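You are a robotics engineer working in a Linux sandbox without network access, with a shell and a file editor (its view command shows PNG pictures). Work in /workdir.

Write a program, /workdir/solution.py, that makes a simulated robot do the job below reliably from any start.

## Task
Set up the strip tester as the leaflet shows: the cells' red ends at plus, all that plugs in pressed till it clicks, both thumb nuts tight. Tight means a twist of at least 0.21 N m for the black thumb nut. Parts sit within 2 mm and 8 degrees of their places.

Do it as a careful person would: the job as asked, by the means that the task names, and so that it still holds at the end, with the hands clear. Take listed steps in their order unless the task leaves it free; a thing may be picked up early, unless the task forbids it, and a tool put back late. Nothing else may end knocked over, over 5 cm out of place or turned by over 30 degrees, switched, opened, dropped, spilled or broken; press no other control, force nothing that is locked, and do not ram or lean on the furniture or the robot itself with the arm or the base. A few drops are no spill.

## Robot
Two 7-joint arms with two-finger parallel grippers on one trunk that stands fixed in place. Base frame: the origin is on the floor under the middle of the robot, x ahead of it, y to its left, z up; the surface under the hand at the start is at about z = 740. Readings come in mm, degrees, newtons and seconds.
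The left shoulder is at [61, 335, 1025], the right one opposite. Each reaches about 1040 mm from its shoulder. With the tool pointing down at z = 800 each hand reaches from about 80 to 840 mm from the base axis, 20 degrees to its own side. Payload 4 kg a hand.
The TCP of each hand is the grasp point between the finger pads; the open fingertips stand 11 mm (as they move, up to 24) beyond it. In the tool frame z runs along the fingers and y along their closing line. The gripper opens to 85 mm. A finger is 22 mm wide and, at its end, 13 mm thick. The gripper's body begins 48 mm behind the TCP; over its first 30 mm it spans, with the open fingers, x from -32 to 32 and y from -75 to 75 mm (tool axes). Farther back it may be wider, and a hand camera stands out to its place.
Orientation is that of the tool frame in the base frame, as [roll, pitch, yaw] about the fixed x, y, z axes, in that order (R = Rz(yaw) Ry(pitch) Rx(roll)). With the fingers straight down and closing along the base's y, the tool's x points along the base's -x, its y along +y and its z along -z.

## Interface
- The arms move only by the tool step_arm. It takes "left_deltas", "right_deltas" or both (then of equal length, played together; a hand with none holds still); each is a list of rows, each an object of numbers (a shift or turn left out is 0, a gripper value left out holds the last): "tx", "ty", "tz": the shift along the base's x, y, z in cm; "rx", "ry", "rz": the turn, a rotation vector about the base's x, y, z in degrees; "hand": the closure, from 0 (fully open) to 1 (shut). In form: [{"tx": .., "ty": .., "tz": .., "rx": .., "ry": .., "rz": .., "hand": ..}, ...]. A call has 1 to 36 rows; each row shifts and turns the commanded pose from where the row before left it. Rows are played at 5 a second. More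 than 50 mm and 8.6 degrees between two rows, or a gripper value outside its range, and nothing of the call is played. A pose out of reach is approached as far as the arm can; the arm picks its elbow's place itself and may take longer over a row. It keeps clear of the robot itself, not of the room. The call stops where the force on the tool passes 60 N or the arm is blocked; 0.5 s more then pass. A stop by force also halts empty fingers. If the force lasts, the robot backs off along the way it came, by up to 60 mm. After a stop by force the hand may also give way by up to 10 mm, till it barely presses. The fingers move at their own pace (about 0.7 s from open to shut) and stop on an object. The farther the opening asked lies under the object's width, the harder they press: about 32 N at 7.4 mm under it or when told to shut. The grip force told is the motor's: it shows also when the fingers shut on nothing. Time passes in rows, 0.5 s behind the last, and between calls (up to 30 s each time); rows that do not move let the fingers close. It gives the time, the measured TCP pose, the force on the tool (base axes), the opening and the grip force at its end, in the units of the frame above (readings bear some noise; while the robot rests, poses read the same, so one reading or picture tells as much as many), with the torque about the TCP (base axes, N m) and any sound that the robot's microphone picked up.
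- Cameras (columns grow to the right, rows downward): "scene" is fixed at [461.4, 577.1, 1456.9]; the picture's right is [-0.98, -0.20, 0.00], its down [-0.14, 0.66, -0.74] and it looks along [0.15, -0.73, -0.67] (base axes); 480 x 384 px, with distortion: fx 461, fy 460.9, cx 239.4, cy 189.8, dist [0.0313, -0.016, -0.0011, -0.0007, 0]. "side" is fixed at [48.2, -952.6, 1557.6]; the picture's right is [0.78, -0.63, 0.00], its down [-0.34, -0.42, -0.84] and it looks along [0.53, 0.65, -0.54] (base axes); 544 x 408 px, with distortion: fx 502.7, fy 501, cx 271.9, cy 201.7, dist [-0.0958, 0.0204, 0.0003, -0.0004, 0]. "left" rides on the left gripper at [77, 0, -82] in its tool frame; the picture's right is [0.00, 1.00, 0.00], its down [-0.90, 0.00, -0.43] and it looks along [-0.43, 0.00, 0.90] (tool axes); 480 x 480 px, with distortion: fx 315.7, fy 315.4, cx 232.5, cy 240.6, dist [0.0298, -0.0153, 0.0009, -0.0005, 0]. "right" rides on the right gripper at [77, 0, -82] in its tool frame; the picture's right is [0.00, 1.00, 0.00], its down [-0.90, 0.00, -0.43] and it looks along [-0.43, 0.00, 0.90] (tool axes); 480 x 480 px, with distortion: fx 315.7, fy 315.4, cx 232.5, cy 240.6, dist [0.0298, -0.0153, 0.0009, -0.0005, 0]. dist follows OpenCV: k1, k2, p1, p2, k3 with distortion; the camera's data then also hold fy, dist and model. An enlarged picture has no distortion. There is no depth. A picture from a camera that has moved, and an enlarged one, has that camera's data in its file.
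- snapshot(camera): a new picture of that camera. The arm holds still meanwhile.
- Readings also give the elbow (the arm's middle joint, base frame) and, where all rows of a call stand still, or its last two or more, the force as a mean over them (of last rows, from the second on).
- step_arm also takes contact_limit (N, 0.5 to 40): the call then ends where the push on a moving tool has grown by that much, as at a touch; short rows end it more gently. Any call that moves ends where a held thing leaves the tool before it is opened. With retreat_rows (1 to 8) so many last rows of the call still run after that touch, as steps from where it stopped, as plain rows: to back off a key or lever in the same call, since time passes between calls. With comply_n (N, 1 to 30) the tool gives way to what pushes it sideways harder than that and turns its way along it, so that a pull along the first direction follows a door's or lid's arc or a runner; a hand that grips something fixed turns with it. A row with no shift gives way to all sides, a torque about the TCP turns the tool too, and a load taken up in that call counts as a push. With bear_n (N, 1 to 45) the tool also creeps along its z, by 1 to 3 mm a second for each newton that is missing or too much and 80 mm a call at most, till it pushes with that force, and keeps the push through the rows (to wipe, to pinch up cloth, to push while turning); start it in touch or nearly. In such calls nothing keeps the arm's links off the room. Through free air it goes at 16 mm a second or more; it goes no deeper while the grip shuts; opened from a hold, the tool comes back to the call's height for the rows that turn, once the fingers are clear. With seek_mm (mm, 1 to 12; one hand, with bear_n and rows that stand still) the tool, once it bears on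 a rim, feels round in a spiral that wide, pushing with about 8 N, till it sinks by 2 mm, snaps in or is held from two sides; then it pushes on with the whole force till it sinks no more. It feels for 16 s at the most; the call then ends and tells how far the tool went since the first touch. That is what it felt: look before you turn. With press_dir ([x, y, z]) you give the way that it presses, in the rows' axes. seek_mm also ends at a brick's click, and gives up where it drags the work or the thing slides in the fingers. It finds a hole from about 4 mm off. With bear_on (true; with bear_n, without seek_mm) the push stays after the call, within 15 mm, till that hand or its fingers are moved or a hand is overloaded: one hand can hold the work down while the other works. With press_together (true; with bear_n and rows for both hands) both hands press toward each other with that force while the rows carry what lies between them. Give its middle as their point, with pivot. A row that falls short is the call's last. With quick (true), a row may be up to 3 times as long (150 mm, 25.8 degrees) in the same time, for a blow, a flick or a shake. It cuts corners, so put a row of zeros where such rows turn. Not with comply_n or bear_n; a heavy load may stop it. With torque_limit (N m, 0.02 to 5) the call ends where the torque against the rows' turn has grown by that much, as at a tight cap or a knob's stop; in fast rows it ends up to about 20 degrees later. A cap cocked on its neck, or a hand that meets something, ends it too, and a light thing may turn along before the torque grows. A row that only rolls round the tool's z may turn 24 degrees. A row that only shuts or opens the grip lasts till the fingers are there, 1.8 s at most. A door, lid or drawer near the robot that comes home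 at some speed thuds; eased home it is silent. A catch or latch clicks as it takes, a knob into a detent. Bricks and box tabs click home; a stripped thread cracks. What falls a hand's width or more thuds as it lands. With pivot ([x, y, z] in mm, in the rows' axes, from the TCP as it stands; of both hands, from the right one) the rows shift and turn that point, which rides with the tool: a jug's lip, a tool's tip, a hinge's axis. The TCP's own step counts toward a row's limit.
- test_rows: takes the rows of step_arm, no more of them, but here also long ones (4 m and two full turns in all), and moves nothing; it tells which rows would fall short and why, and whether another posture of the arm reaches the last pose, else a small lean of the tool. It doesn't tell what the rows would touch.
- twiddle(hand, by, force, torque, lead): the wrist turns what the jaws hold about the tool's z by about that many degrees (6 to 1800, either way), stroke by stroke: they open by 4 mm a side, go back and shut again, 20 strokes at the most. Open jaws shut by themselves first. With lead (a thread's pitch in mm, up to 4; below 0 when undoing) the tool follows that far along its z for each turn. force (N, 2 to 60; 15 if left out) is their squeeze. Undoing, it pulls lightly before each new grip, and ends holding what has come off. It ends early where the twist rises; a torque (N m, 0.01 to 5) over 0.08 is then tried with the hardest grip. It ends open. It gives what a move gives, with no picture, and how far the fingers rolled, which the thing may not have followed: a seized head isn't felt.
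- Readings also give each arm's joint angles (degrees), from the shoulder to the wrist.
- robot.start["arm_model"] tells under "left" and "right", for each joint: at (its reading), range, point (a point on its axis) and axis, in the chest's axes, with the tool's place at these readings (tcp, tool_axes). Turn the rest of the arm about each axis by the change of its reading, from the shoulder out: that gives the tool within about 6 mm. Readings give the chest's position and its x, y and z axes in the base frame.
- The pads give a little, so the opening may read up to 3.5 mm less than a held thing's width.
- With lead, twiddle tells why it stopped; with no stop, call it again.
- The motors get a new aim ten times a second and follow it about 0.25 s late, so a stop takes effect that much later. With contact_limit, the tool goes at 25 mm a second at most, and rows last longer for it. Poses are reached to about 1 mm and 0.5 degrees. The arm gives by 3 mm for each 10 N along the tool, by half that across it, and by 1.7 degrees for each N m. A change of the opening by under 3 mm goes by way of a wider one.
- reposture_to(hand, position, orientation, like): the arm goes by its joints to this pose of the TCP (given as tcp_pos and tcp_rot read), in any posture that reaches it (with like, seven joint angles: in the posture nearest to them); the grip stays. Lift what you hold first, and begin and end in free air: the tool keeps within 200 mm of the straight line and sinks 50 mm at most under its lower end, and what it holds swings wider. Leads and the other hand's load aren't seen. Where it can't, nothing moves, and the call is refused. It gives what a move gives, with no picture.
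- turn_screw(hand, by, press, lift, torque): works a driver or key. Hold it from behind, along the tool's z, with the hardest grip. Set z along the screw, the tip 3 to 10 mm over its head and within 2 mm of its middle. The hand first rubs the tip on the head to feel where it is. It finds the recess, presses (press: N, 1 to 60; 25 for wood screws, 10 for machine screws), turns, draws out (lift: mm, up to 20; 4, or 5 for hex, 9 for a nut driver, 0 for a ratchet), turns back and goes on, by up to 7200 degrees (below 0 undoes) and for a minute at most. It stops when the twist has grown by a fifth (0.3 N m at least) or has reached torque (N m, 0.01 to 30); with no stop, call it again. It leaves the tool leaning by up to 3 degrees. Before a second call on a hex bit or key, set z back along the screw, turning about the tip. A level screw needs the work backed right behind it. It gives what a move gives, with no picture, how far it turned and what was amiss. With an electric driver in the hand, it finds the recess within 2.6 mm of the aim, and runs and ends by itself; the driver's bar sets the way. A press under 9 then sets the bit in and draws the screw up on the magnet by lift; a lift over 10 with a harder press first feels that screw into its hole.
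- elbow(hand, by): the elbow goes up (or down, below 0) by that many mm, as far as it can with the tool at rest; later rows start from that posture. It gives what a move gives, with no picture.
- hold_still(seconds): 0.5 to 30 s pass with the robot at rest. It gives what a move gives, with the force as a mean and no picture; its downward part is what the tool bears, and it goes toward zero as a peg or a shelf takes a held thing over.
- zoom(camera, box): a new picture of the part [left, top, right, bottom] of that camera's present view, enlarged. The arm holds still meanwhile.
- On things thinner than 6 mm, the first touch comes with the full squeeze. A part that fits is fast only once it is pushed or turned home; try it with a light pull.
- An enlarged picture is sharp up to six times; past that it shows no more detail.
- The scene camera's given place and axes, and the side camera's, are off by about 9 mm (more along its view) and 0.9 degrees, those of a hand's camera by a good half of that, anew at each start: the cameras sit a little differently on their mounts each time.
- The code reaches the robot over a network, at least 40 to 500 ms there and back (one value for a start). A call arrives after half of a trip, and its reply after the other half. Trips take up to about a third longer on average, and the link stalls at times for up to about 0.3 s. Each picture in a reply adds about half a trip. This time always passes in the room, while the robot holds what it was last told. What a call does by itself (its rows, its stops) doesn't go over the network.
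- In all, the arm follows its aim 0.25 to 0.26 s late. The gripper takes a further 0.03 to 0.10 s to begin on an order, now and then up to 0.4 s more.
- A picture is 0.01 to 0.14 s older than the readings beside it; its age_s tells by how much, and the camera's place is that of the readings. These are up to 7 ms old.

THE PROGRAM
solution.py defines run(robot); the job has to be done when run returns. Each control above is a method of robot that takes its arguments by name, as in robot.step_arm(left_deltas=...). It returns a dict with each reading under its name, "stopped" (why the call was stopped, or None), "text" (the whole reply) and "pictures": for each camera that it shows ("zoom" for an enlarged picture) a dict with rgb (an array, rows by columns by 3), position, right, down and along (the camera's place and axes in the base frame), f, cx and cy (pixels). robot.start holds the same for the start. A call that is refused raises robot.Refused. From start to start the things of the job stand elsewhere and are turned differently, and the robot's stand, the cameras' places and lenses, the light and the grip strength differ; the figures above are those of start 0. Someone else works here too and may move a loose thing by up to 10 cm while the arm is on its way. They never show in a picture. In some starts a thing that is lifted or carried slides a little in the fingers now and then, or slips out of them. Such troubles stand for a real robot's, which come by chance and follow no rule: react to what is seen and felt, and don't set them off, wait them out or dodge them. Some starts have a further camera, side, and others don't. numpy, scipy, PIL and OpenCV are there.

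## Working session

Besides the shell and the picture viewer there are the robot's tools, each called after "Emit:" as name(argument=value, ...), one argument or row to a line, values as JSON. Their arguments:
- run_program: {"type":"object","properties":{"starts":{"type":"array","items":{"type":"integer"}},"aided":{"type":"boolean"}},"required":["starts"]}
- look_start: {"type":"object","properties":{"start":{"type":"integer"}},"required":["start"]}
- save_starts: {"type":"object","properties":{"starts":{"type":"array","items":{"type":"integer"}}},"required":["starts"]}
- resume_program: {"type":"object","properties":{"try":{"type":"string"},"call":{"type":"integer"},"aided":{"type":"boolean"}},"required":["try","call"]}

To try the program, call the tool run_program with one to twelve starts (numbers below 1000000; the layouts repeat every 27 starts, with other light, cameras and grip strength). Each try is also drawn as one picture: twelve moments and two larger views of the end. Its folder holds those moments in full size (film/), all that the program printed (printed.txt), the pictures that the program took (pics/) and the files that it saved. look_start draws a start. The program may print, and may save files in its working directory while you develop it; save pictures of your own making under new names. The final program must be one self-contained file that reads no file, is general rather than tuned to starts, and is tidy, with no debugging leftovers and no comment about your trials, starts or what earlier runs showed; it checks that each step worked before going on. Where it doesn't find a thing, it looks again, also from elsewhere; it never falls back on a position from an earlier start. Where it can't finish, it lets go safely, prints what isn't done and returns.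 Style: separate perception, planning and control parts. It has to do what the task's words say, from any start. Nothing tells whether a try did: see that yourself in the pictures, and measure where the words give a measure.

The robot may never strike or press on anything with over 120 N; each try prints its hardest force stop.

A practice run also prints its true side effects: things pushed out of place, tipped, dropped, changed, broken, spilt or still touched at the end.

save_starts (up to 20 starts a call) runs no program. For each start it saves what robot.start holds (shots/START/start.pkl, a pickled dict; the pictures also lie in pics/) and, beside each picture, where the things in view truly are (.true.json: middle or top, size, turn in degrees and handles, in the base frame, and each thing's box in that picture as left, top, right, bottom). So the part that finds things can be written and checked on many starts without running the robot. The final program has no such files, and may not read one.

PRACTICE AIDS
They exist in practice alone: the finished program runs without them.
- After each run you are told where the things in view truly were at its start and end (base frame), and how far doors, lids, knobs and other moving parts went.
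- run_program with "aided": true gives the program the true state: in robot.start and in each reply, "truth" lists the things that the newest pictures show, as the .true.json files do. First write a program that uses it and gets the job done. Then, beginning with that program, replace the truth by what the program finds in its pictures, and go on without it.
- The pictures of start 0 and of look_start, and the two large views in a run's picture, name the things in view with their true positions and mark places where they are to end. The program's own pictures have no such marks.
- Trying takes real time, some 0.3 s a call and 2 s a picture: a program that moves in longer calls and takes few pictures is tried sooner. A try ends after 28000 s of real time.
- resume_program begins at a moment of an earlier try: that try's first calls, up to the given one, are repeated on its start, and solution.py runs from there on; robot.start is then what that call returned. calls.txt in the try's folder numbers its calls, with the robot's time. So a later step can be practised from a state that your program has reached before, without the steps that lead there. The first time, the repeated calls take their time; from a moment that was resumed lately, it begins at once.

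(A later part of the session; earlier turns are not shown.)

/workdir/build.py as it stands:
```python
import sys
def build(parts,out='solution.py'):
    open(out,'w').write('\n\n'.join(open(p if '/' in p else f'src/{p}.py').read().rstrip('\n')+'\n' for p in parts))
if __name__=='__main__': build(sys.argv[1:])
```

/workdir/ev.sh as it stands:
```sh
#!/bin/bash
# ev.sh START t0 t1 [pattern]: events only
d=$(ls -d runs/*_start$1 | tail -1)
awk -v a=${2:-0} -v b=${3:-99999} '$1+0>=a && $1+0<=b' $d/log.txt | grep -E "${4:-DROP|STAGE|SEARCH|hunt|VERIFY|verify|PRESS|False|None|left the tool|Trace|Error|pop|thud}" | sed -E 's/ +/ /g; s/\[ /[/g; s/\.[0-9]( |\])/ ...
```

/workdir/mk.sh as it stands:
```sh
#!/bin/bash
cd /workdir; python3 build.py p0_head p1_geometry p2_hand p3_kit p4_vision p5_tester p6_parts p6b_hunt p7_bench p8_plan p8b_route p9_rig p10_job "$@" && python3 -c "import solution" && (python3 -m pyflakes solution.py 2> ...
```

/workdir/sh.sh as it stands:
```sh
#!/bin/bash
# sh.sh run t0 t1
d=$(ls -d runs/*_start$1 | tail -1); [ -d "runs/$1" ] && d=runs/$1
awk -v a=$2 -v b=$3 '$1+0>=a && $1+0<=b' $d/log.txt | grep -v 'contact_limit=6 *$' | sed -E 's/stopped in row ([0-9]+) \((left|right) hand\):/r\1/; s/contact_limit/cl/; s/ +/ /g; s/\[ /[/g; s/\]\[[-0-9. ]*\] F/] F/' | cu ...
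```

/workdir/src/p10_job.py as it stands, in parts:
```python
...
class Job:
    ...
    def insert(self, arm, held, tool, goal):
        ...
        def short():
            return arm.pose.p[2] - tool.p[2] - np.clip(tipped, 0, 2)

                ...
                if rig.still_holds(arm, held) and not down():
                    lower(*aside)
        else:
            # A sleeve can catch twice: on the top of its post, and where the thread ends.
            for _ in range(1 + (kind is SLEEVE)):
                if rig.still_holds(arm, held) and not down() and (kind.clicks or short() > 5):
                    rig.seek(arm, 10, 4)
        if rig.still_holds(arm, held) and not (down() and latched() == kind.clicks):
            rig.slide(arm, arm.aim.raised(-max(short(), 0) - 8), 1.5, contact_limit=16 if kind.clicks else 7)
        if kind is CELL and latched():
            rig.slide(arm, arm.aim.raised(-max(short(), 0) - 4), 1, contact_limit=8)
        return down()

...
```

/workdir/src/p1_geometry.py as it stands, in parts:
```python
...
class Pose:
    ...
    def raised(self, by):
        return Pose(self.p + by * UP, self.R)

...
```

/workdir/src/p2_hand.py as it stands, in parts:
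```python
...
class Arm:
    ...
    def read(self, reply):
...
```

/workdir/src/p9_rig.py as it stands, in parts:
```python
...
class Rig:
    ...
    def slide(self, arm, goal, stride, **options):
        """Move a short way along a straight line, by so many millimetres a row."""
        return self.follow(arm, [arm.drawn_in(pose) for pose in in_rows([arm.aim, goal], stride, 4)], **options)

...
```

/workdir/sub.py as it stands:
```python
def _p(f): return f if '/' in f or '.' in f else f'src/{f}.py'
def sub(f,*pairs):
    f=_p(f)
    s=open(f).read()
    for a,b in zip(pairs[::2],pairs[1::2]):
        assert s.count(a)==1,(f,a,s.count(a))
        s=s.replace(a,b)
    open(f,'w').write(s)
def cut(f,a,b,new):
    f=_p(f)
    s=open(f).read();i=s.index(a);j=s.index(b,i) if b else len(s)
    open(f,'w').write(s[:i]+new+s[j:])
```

Emit:
run_program(
  starts=[297,317,298],
)

```text
start 297: the program ran to its end; ended at 766 s after 336 calls; force stops 0; side effects: none; picture: runs/027_start297/film.png
truly, at the start (base frame, mm): white end stop middle [778.0, 214.0, 756.0], turned 156.0 degrees; spacer sleeve middle [532.0, -312.0, 756.0], turned -16.0 degrees; white end stop middle [782.0, 99.0, 756.0], turned 6.0 degrees; spacer sleeve middle [761.0, -411.0, 756.0], turned -145.0 degrees; sample strip middle [580.0, -132.0, 750.0], turned -176.0 degrees; clear press plate middle [635.0, 50.0, 756.0], turned -90.0 degrees; brown probe block middle [571.0, 96.0, 752.0], turned 136.0 degrees; brown probe block middle [529.0, 0.0, 752.0], turned 50.0 degrees; brown probe block middle [548.0, 45.0, 752.0], turned -94.0 degrees; brown probe block middle [722.0, 116.0, 752.0], turned -39.0 degrees; brown probe block middle [699.0, 205.0, 752.0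], turned -53.0 degrees; brown probe block middle [562.0, -81.0, 752.0], turned 69.0 degrees; black thumb nut middle [743.0, -295.0, 747.0], turned -114.0 degrees; black thumb nut middle [664.0, -395.0, 747.0], turned 160.0 degrees; teal round cell middle [532.0, -234.0, 747.0], turned -21.0 degrees; teal round cell middle [660.0, -255.0, 749.0], turned -39.0 degrees
truly, at the end (base frame, mm): white end stop middle [808.0, -159.0, 790.0], turned -90.0 degrees; spacer sleeve middle [532.0, -312.0, 756.0], turned -16.0 degrees; white end stop middle [808.0, -21.0, 790.0], turned 89.0 degrees; spacer sleeve middle [761.0, -411.0, 756.0], turned -145.0 degrees; sample strip middle [580.0, -132.0, 750.0], turned -176.0 degrees; clear press plate middle [635.0, 50.0, 756.0], turned -90.0 degrees; brown probe block middle [809.0, -59.0, 788.0], turned 90.0 degrees; brown probe block middle [809.0, -122.0, 788.0], turned -89.0 degrees; brown probe block middle [809.0, -80.0, 788.0], turned -90.0 degrees; brown probe block middle [809.0, -143.0, 788.0], turned -90.0 degrees; brown probe block middle [809.0, -38.0, 788.0], turned -91.0 degrees; brown probe block middle [809.0, -101.0, 788.0], turned -90.0 degrees; black thumb nut middle [743.0, -295.0, 747.0], turned -114.0 degrees; black thumb nut middle [664.0, -395.0, 747.0], turned 160.0 degrees; teal round cell middle [532.0, -234.0, 747.0], turned -21.0 degrees; teal round cell middle [660.0, -255.0, 749.0], turned -39.0 degrees
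Stopped: press test over, latches 6. Not done: sample strip (not fitted), spacer sleeve (not fitted), spacer sleeve (not fitted), press plate (not fitted), thumb nut (not fitted), thumb nut (not fitted), cell (not fitted), cell (not fitted), fuse (not fitted), relay (not fitted), green lamp (not fitted), red lamp (not fitted).
fitted 8 t 765.7 MB 270 cpu 167

start 317: the program ran to its end; ended at 532 s after 243 calls; force stops 0; side effects: none; picture: runs/027_start317/film.png
truly, at the start (base frame, mm): white end stop middle [451.0, 192.0, 756.0], turned 169.0 degrees; spacer sleeve middle [757.0, -243.0, 756.0], turned 16.0 degrees; white end stop middle [762.0, 205.0, 756.0], turned 115.0 degrees; spacer sleeve middle [612.0, -292.0, 756.0], turned 101.0 degrees; sample strip middle [535.0, -68.0, 755.0], turned -86.0 degrees; clear press plate middle [535.0, 150.0, 756.0], turned -90.0 degrees; brown probe block middle [681.0, 316.0, 752.0], turned 178.0 degrees; brown probe block middle [475.0, 276.0, 752.0], turned 122.0 degrees; brown probe block middle [624.0, 202.0, 752.0], turned -23.0 degrees; brown probe block middle [460.0, 125.0, 752.0], turned -104.0 degrees; brown probe block middle [466.0, 29.0, 752.0], turned -24.0 degrees; brown probe block middle [701.0, 231.0, 752.0], turned -106.0 degrees; black thumb nut middle [766.0, -180.0, 747.0], turned 122.0 degrees; black thumb nut middle [654.0, -198.0, 747.0], turned -6.0 degrees; teal round cell middle [464.0, -107.0, 747.0], turned -134.0 degrees; teal round cell middle [542.0, -161.0, 747.0], turned -174.0 degrees
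truly, at the end (base frame, mm): white end stop middle [709.0, 79.0, 790.0], turned 90.0 degrees; spacer sleeve middle [757.0, -243.0, 756.0], turned 16.0 degrees; white end stop middle [708.0, -59.0, 790.0], turned -90.0 degrees; spacer sleeve middle [612.0, -292.0, 756.0], turned 101.0 degrees; sample strip middle [535.0, -68.0, 755.0], turned -86.0 degrees; clear press plate middle [535.0, 150.0, 756.0], turned -90.0 degrees; brown probe block middle [709.0, -43.0, 788.0], turned 90.0 degrees; brown probe block middle [709.0, 62.0, 788.0], turned 90.0 degrees; brown probe block middle [709.0, 41.0, 788.0], turned -90.0 degrees; brown probe block middle [709.0, -22.0, 788.0], turned -90.0 degrees; brown probe block middle [709.0, -1.0, 788.0], turned -91.0 degrees; brown probe block middle [709.0, 20.0, 788.0], turned -90.0 degrees; black thumb nut middle [766.0, -180.0, 747.0], turned 122.0 degrees; black thumb nut middle [654.0, -198.0, 747.0], turned -6.0 degrees; teal round cell middle [464.0, -107.0, 747.0], turned -134.0 degrees; teal round cell middle [542.0, -161.0, 747.0], turned -174.0 degrees
Stopped: press test over, latches 6. Not done: sample strip (not fitted), spacer sleeve (not fitted), spacer sleeve (not fitted), press plate (not fitted), thumb nut (not fitted), thumb nut (not fitted), cell (not fitted), cell (not fitted), fuse (not fitted), relay (not fitted), green lamp (not fitted), red lamp (not fitted).
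fitted 8 t 531.5 MB 278 cpu 150

start 298: the program ran to its end; ended at 501 s after 226 calls; force stops 0; side effects: none; picture: runs/027_start298/film.png
truly, at the start (base frame, mm): white end stop middle [659.0, 312.0, 756.0], turned -8.0 degrees; spacer sleeve middle [504.0, 147.0, 756.0], turned -70.0 degrees; white end stop middle [707.0, 456.0, 756.0], turned -101.0 degrees; spacer sleeve middle [772.0, -248.0, 756.0], turned -101.0 degrees; sample strip middle [585.0, 35.0, 755.0], turned -90.0 degrees; clear press plate middle [591.0, 297.0, 756.0], turned -94.0 degrees; brown probe block middle [712.0, 401.0, 752.0], turned -159.0 degrees; brown probe block middle [534.0, 107.0, 752.0], turned -72.0 degrees; brown probe block middle [482.0, 9.0, 752.0], turned 40.0 degrees; brown probe block middle [522.0, 189.0, 752.0], turned 92.0 degrees; brown probe block middle [638.0, -29.0, 752.0], turned -8.0 degrees; brown probe block middle [483.0, 71.0, 752.0], turned 135.0 degrees; black thumb nut middle [803.0, -113.0, 747.0], turned -171.0 degrees; black thumb nut middle [913.0, -181.0, 747.0], turned -97.0 degrees; teal round cell middle [577.0, -73.0, 751.0], turned -3.0 degrees; teal round cell middle [677.0, -119.0, 747.0], turned 47.0 degrees
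truly, at the end (base frame, mm): white end stop middle [758.0, 41.0, 790.0], turned -90.0 degrees; spacer sleeve middle [504.0, 147.0, 756.0], turned -70.0 degrees; white end stop middle [759.0, 179.0, 790.0], turned 90.0 degrees; spacer sleeve middle [772.0, -248.0, 756.0], turned -101.0 degrees; sample strip middle [585.0, 35.0, 755.0], turned -90.0 degrees; clear press plate middle [591.0, 297.0, 756.0], turned -94.0 degrees; brown probe block middle [759.0, 121.0, 788.0], turned 90.0 degrees; brown probe block middle [759.0, 79.0, 788.0], turned -90.0 degrees; brown probe block middle [759.0, 57.0, 788.0], turned 90.0 degrees; brown probe block middle [759.0, 141.0, 788.0], turned 89.0 degrees; brown probe block middle [759.0, 163.0, 788.0], turned -90.0 degrees; brown probe block middle [759.0, 100.0, 788.0], turned 90.0 degrees; black thumb nut middle [803.0, -113.0, 747.0], turned -171.0 degrees; black thumb nut middle [913.0, -181.0, 747.0], turned -97.0 degrees; teal round cell middle [577.0, -73.0, 751.0], turned -3.0 degrees; teal round cell middle [677.0, -119.0, 747.0], turned 47.0 degrees
Stopped: press test over, latches 6. Not done: sample strip (not fitted), spacer sleeve (not fitted), spacer sleeve (not fitted), press plate (not fitted), thumb nut (not fitted), thumb nut (not fitted), cell (not fitted), cell (not fitted), fuse (not fitted), relay (not fitted), green lamp (not fitted), red lamp (not fitted).
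fitted 8 t 500.9 MB 241 cpu 98
```

```bash
cd /workdir; for s in 297 317 298; do echo "== $s pops $(grep -c HEARD:pop runs/027_start$s/log.txt) relax $(grep -c '\. relax' runs/027_start$s/log.txt)"; done; ./sh.sh 297 0 3000 170 | awk '/PRESS/{c++} c==1||c==4' | cut -c1-170 | head -34; ./ev.sh 297 0 3000 'STAGE|SEARCH|hunt|VERIFY|PRESS|False|None|left the tool|pop|thud|latches' 150
```

```text
== 297 pops 1 relax 51
== 317 pops 0 relax 20
== 298 pops 1 relax 24
 178.8 PRESS <probe block [809.1 -59.0 787.5] t0 h-0 s1.00>
 183.8 . travel R 14 [803.0 -62.1 842.4] y-150 l[17 10] e [0.8 0.9 0.7] 0.4 F [-0.8 0.0 0.0] T [1 3 0] w0.0/17 sw22 12,66,-21,38,18,58,6 
 185.2 . slide R 3 [803.1 -63.0 833.3] y-150 l[17 10] e [0.9 -0.0 -0.4] 0.4 F [0.3 -0.6 0.7] T [0 -1 0] w0.0/17 sw19 
 187.9 . slide R 9 [802.4 -64.6 825.0] y-150 l[17 10] e [0.2 -1.6 9.3] 0.4 F [-1.2 -0.5 1.0] T [1 3 1] w0.0/17 sw20 cl=11 STOP:r9 TOUCH HEARD:snap
 189.8 . slide R 5 [802.2 -63.5 835.7] y-150 l[17 10] e [-0.2 1.1 -1.3] 0.1 F [-0.2 0.2 0.2] T [0 1 0] w0.0/16 sw20 
 189.8 VERIFY <probe block [809.1 -59.0 787.5] t0 h-0 s1.00>
 193.1 . travel R 9 [736.3 -100.3 976.7] y159 l[21 12] e [-0.3 1.4 -1.4] 0.6 F [0.6 -0.5 0.7] T [-1 3 1] w85.4/0 sw11 10,44,-13,61,5,53,-40 
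 195.9 . travel R 6 [688.1 -60.9 956.8] y180 l[36 0] e [0.6 -1.9 0.2] 0.1 F [0.5 -0.8 -0.2] T [2 1 4] w85.4/0 sw2 34,36,5,84,29,32,-52 
 198.4 . travel R 4 [704.9 3.4 957.0] y180 l[31 -18] e [1.0 1.1 0.5] 0.2 F [-0.3 0.6 0.3] T [-1 0 3] w85.4/0 sw8 46,54,13,49,26,66,-48 
 202.5 . travel R 12 [766.0 -130.5 977.8] y-140 l[12 21] e [-1.5 1.3 -0.4] 0.2 F [0.5 -0.4 -0.4] T [2 -1 -4] w85.4/0 sw22 1,55,-23,40,1,71,28 
 202.5 ~ verify probe block v24 s0.98 c1.00 [-0.3 -0.3 0.3][0.0 0.1 0.0]
 202.5 verify -> True
 202.5 plan#2 9.4s
 202.5 TAKE <move 17.9 R <probe block [548.5 44.7 752.5] t0 h-3 s0.82> pick [547.6 30.1 775.8] y-93 l[2 40] w30 to [809.1 -80.0 775.0] fit>
 216.1 . travel R 10 [545.3 -8.6 846.8] y-93 l[2 40] e [-0.1 -0.2 0.1] 0.2 F [-0.1 -0.6 -0.2] T [1 3 1] w48.5/0 sw40 -14,56,-49,96,2,26,71 
 216.1 ~ sight probe block v28 s1.00 c1.00 [0.3 0.5 -0.0][-0.0 0.0 -0.3]
 218.4 . travel R 4 [547.9 30.1 799.9] y-93 l[2 40] e [0.1 -0.5 -0.9] 0.3 F [-0.5 -0.1 0.9] T [4 2 1] w48.5/0 sw39 -8,61,-46,94,3,21,70 
 220.2 . slide R 5 [548.4 30.0 776.0] y-93 l[2 40] e [0.6 -0.6 0.2] 0.2 F [0.0 -0.5 -0.5] T [1 -2 2] w48.5/0 sw40 cl=5 
 221.7 . take R 1 [548.4 29.9 776.1] y-93 l[2 40] e [0.3 -0.5 0.2] 0.1 F [0.3 0.2 0.4] T [0 1 1] w30.1/22 sw40 
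 223.1 . slide R 3 [548.1 29.7 783.1] y-93 l[2 40] e [-0.1 -0.5 1.1] 0.1 F [0.2 0.8 0.6] T [-2 -1 -1] w30.1/22 sw40 cl=12 
 224.4 . slide R 3 [548.0 29.7 803.7] y-93 l[2 40] e [-0.2 -0.3 -0.7] 0.0 F [-1.1 0.2 -0.3] T [6 -1 -1] w30.1/21 sw39 
 224.4 take -> <probe block [-3.5 -0.5 27.9] t140 h90 s1.00>
 224.4 FIT R <probe block [-3.5 -0.5 27.9] t140 h90 s1.00> [809.1 -80.0 775.0]
 228.3 . travel R 13 [803.7 -97.2 848.9] y-88 l[5 41] e [-1.5 -1.7 -0.7] 0.4 F [-0.7 -0.6 0.3] T [2 2 -2] w30.1/22 sw47 -4,79,-46,22,5,73,88 
 228.3 ~ inhand probe block v29 s0.99 [0.4 0.4 0.2][0.2 -1.1 0.3]
 228.3 INSERT R <probe block [-3.0 0.4 28.2] t139 h90 s0.99> [804.8 -96.5 810.3] [809.1 -80.0 775.0]
 231.1 . slide R 7 [805.6 -95.6 821.1] y-88 l[5 42] e [0.8 0.9 -0.2] 0.1 F [0.1 0.0 -1.2] T [-2 -1 -3] w30.1/22 sw47 cl=4 
 233.5 . lower R 8 [804.9 -95.9 812.4] y-88 l[5 42] e [0.1 0.6 8.1] 0.2 F [2.5 -0.3 1.1] T [-1 -6 -1] w30.1/22 sw51 cl=4 STOP:r8 TOUCH
 235.5 . slide R 6 [804.8 -96.1 812.0] y-88 l[6 42] e [1.5 -0.4 9.2] 0.5 F [0.5 -1.1 8.3] T [8 8 -2] w30.1/22 sw48 cl=16 
 235.5 insert -> True
 236.7 . relax R 1 [804.8 -96.2 812.1] y-87 l[5 42] e [1.3 0.1 5.0] 0.4 F [1.9 1.1 5.6] T [9 1 -3] w30.1/22 sw48 
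 237.7 . relax R 1 [804.9 -96.1 812.2] y-87 l[5 42] e [0.4 -0.4 2.2] 0.2 F [1.3 -0.1 2.3] T [5 4 2] w30.1/22 sw48 
 238.7 . relax R 1 [805.8 -96.3 812.4] y-87 l[5 42] e [0.6 -0.5 1.2] 0.2 F [-0.7 -0.1 1.0] T [2 5 1] w30.1/22 sw46 
 240.4 . release R 3 [803.7 -96.7 826.5] y-87 l[5 42] e [0.0 -0.7 -0.1] 0.1 F [-0.4 -0.5 0.9] T [2 1 1] w48.1/0 sw47 
 95 PARK L None True
 101 REPOSTURE_TO [array([-28.2, 7.3, -4.9, 101.8, 0.6, 70.9, 133])] None
 178 PRESS <block [809 -59 787] t0 h-0 s1.00>
 189 VERIFY <block [809 -59 787] t0 h-0 s1.00>
 242 PRESS <block [809 -80 787] t0 h-0 s1.00>
 253 VERIFY <block [809 -80 787] t0 h-0 s1.00>
 368 PRESS <block [809 -122 787] t0 h-0 s1.00>
 384 VERIFY <block [809 -122 787] t0 h-0 s1.00>
 398 TAKE <move 20 L <block [721 114 752] t0 h52 s0.74> pick [721 114 767] y142 l[0 0] w30 to [720 155 740] STAGE>
 471 PRESS <block [809 -143 787] t0 h-0 s1.00>
 483 VERIFY <block [809 -143 787] t0 h-0 s1.00>
 498 TAKE <move 17 L <stop [778 212 756] t0 h156 s0.79> pick [776 213 769] y156 l[9 -4] w48 to [560 -70 740] STAGE>
 614 PRESS <block [809 -143 787] t0 h-0 s1.00>
 631 . relax L 1 [800 -126 821] y120 l[20 -35] e [1 0 2] 0 F [0 0 2] T [-4 1 0] w0.0/18 sw17 HEARD:pop
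 645 latches 6
 645 PRESS <block [809 -122 787] t0 h-0 s1.00>
 677 latches 6
 677 PRESS <block [809 -101 787] t0 h-0 s1.00>
 698 latches 6
 698 PRESS <block [809 -80 787] t0 h-0 s1.00>
 715 latches 6
 715 PRESS <block [809 -59 787] t0 h-0 s1.00>
 736 latches 6
 736 PRESS <block [809 -38 787] t0 h-0 s1.00>
 760 latches 6
```

```bash
cd /workdir && ./sh.sh 297 614 645 170; t=$(grep HEARD:pop runs/027_start298/log.txt | awk '{print int($1)}'); ./sh.sh 298 $((t-14)) $((t+22)) 170
```

```text
 614.8 . travel R 4 [795.0 -63.1 888.0] y-88 l[8 32] e [-0.3 0.4 -1.7] 0.2 F [-0.8 -0.5 -0.6] T [-2 -3 -4] w67.0/0 sw48 0,73,-49,26,18,72,77 
 614.8 ~ sight end stop v61 s1.00 c1.00 [-0.4 0.1 -0.0][-0.0 -0.0 -0.6]
 614.8 PRESS <probe block [809.1 -143.0 787.5] t0 h-0 s1.00>
 614.8 PARK R
 621.0 . park R 16 [381.2 -471.6 1030.0] y-70 l[0 0] e [1.2 -1.6 0.0] 0.1 F [-0.5 -0.6 0.5] T [-1 -2 -1] w67.0/0 sw20 
 621.0 park -> True
 626.9 . travel L 22 [800.7 -129.3 839.3] y120 l[20 -35] e [0.3 -1.3 -1.5] 0.2 F [0.4 0.2 0.2] T [-2 1 0] w0.0/18 sw17 21,72,-13,34,-16,43,47 
 628.1 . slide L 2 [800.9 -128.3 832.4] y120 l[20 -35] e [0.5 -0.3 -0.4] 0.1 F [0.0 0.0 0.0] T [-1 0 -2] w0.0/18 sw16 
 630.9 . slide L 9 [801.8 -127.9 822.4] y120 l[21 -35] e [1.4 0.1 7.6] 0.6 F [-3.1 2.0 7.5] T [1 4 -4] w0.0/18 sw16 cl=11 
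 631.9 . relax L 1 [800.5 -126.5 821.5] y120 l[20 -35] e [1.7 0.5 2.8] 0.4 F [0.9 0.9 2.3] T [-4 1 0] w0.0/18 sw17 HEARD:pop
 632.9 . relax L 1 [800.4 -126.4 821.5] y120 l[20 -35] e [1.1 0.1 1.6] 0.4 F [1.9 0.0 2.4] T [-5 -4 1] w0.0/18 sw17 
 633.9 . relax L 1 [800.9 -126.6 821.5] y120 l[20 -35] e [0.6 -0.1 0.4] 0.1 F [-0.5 0.1 0.5] T [-2 -2 -1] w0.0/18 sw17 
 635.7 . slide L 5 [802.0 -126.8 832.1] y120 l[20 -35] e [1.5 -0.2 -1.2] 0.1 F [-0.5 0.0 -0.5] T [1 -2 1] w0.0/18 sw17 
 636.7 . slide L 1 [800.9 -127.7 833.5] y120 l[20 -35] e [0.5 0.3 0.7] 0.1 F [-1.0 -0.1 0.4] T [0 2 3] w0.0/18 sw15 
 640.1 . slide L 13 [801.1 -127.3 821.3] y120 l[21 -35] e [0.7 0.7 13.5] 0.8 F [-5.5 5.1 13.9] T [-6 5 -1] w0.0/18 sw14 cl=18 HEARD:snap
 641.1 . relax L 1 [799.2 -126.0 821.2] y120 l[21 -35] e [1.6 -0.6 6.2] 0.8 F [3.4 -1.3 4.4] T [-9 -6 3] w0.0/18 sw17 
 642.1 . relax L 1 [799.3 -126.0 821.3] y120 l[20 -35] e [-0.1 0.1 4.0] 0.5 F [0.9 0.2 3.9] T [-5 -2 0] w0.0/17 sw17 
 643.1 . relax L 1 [799.4 -126.0 821.3] y120 l[20 -35] e [-0.4 -0.0 2.0] 0.2 F [-0.5 0.0 2.6] T [0 -4 4] w0.0/18 sw16 
 644.1 . relax L 1 [798.4 -125.9 821.4] y120 l[20 -35] e [-1.2 0.1 0.7] 0.1 F [0.8 -1.7 0.7] T [-1 -2 -3] w0.0/18 sw15 
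 459.3 . travel L 18 [753.6 153.3 841.4] y-120 l[15 26] e [0.7 1.5 -0.2] 0.3 F [0.3 -0.2 0.0] T [1 1 2] w0.0/34 sw19 33,67,23,39,9,73,-87 
 460.7 . slide L 2 [752.7 152.9 833.8] y-120 l[15 26] e [-0.2 1.1 0.2] 0.3 F [0.4 0.2 -0.2] T [-2 -1 1] w0.0/34 sw20 
 463.9 . slide L 10 [753.6 151.5 823.8] y-120 l[15 26] e [0.7 -0.3 8.2] 0.3 F [-0.9 0.0 2.0] T [1 4 0] w0.0/34 sw21 cl=11 STOP:r10 TOUCH
 465.9 . slide L 5 [753.6 151.7 835.3] y-120 l[15 26] e [0.0 0.2 -0.5] 0.1 F [-0.2 0.9 0.0] T [-1 1 -4] w0.0/34 sw21 
 467.0 . slide L 1 [752.4 151.7 834.1] y-120 l[15 26] e [-0.5 -0.1 0.5] 0.4 F [-0.6 -0.3 0.2] T [-2 3 3] w0.0/34 sw20 
 470.9 . slide L 13 [753.5 150.9 823.7] y-120 l[15 26] e [0.6 -0.9 15.1] 0.1 F [0.2 -1.1 2.5] T [-2 -2 0] w0.0/34 sw20 cl=18 STOP:r13 TOUCH HEARD:pop
 472.1 . relax L 1 [753.5 151.0 823.7] y-120 l[15 26] e [0.0 -0.0 0.3] 0.1 F [1.4 -1.4 0.0] T [-6 -7 -2] w0.0/33 sw20 
 474.0 . slide L 5 [752.6 152.4 836.0] y-120 l[15 26] e [-0.9 1.4 0.5] 0.1 F [-0.5 0.4 -0.4] T [0 -1 -1] w0.0/34 sw18 
 474.0 latches 5
 474.0 PRESS <probe block [759.3 162.8 787.5] t0 h-0 s1.00>
 475.9 . travel L 2 [753.5 151.3 841.0] y-120 l[15 26] e [0.6 -0.5 -0.6] 0.1 F [-0.3 -0.8 -0.6] T [-1 3 0] w0.0/34 sw20 33,68,23,38,9,73,-87 
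 477.2 . slide L 2 [752.0 151.9 833.0] y-120 l[15 26] e [-0.9 0.1 -0.6] 0.2 F [0.7 -0.7 -0.2] T [0 -1 0] w0.0/34 sw20 
 480.0 . slide L 9 [753.6 150.9 823.2] y-120 l[15 26] e [0.7 -0.9 7.6] 0.5 F [-0.9 -0.2 8.7] T [5 3 2] w0.0/34 sw21 cl=11 
 481.1 . relax L 1 [753.4 150.8 823.3] y-120 l[15 26] e [0.9 -0.9 3.2] 0.5 F [0.1 -1.8 3.2] T [-2 -2 -1] w0.0/34 sw20 
 482.2 . relax L 1 [753.2 150.8 823.4] y-120 l[15 26] e [0.7 0.0 1.6] 0.4 F [0.9 -0.9 2.4] T [-1 -3 -1] w0.0/34 sw20 
 483.4 . relax L 1 [752.6 150.2 823.3] y-120 l[15 26] e [-0.4 -0.1 0.2] 0.3 F [1.3 -1.3 0.2] T [0 1 -2] w0.0/34 sw20 
 485.3 . slide L 5 [751.9 150.6 835.1] y-120 l[15 26] e [-0.9 0.3 -0.1] 0.2 F [0.5 0.3 -0.2] T [3 -2 2] w0.0/34 sw19 
 486.5 . slide L 1 [752.6 152.1 833.3] y-120 l[15 26] e [-0.3 0.3 -0.3] 0.3 F [-0.3 -0.2 -0.2] T [1 -1 1] w0.0/34 sw20 
 490.2 . slide L 13 [753.2 150.4 823.1] y-120 l[15 26] e [0.3 -1.4 14.5] 0.4 F [-0.2 -1.6 2.3] T [-2 4 -3] w0.0/34 sw20 cl=18 STOP:r13 TOUCH HEARD:snap
 491.4 . relax L 1 [753.2 151.0 823.9] y-120 l[15 26] e [-0.0 0.4 1.1] 0.1 F [-0.3 -0.6 0.4] T [-4 1 4] w0.0/34 sw21 
```

```bash
cd /workdir && python3 - <<'E'
exec(open('sub.py').read())
sub('p10_job','''            rig.slide(arm, arm.aim.raised(-max(short(), 0) - 8), 1.5, contact_limit=16 if kind.clicks else 7)
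''','''            force = 14 if kind.clicks else 7
            rig.slide(arm, arm.aim.raised(-max(short(), 0) - force - 1), 1.5, contact_limit=force)
''')
E
./mk.sh x_debug
```

```text
(no output)
```

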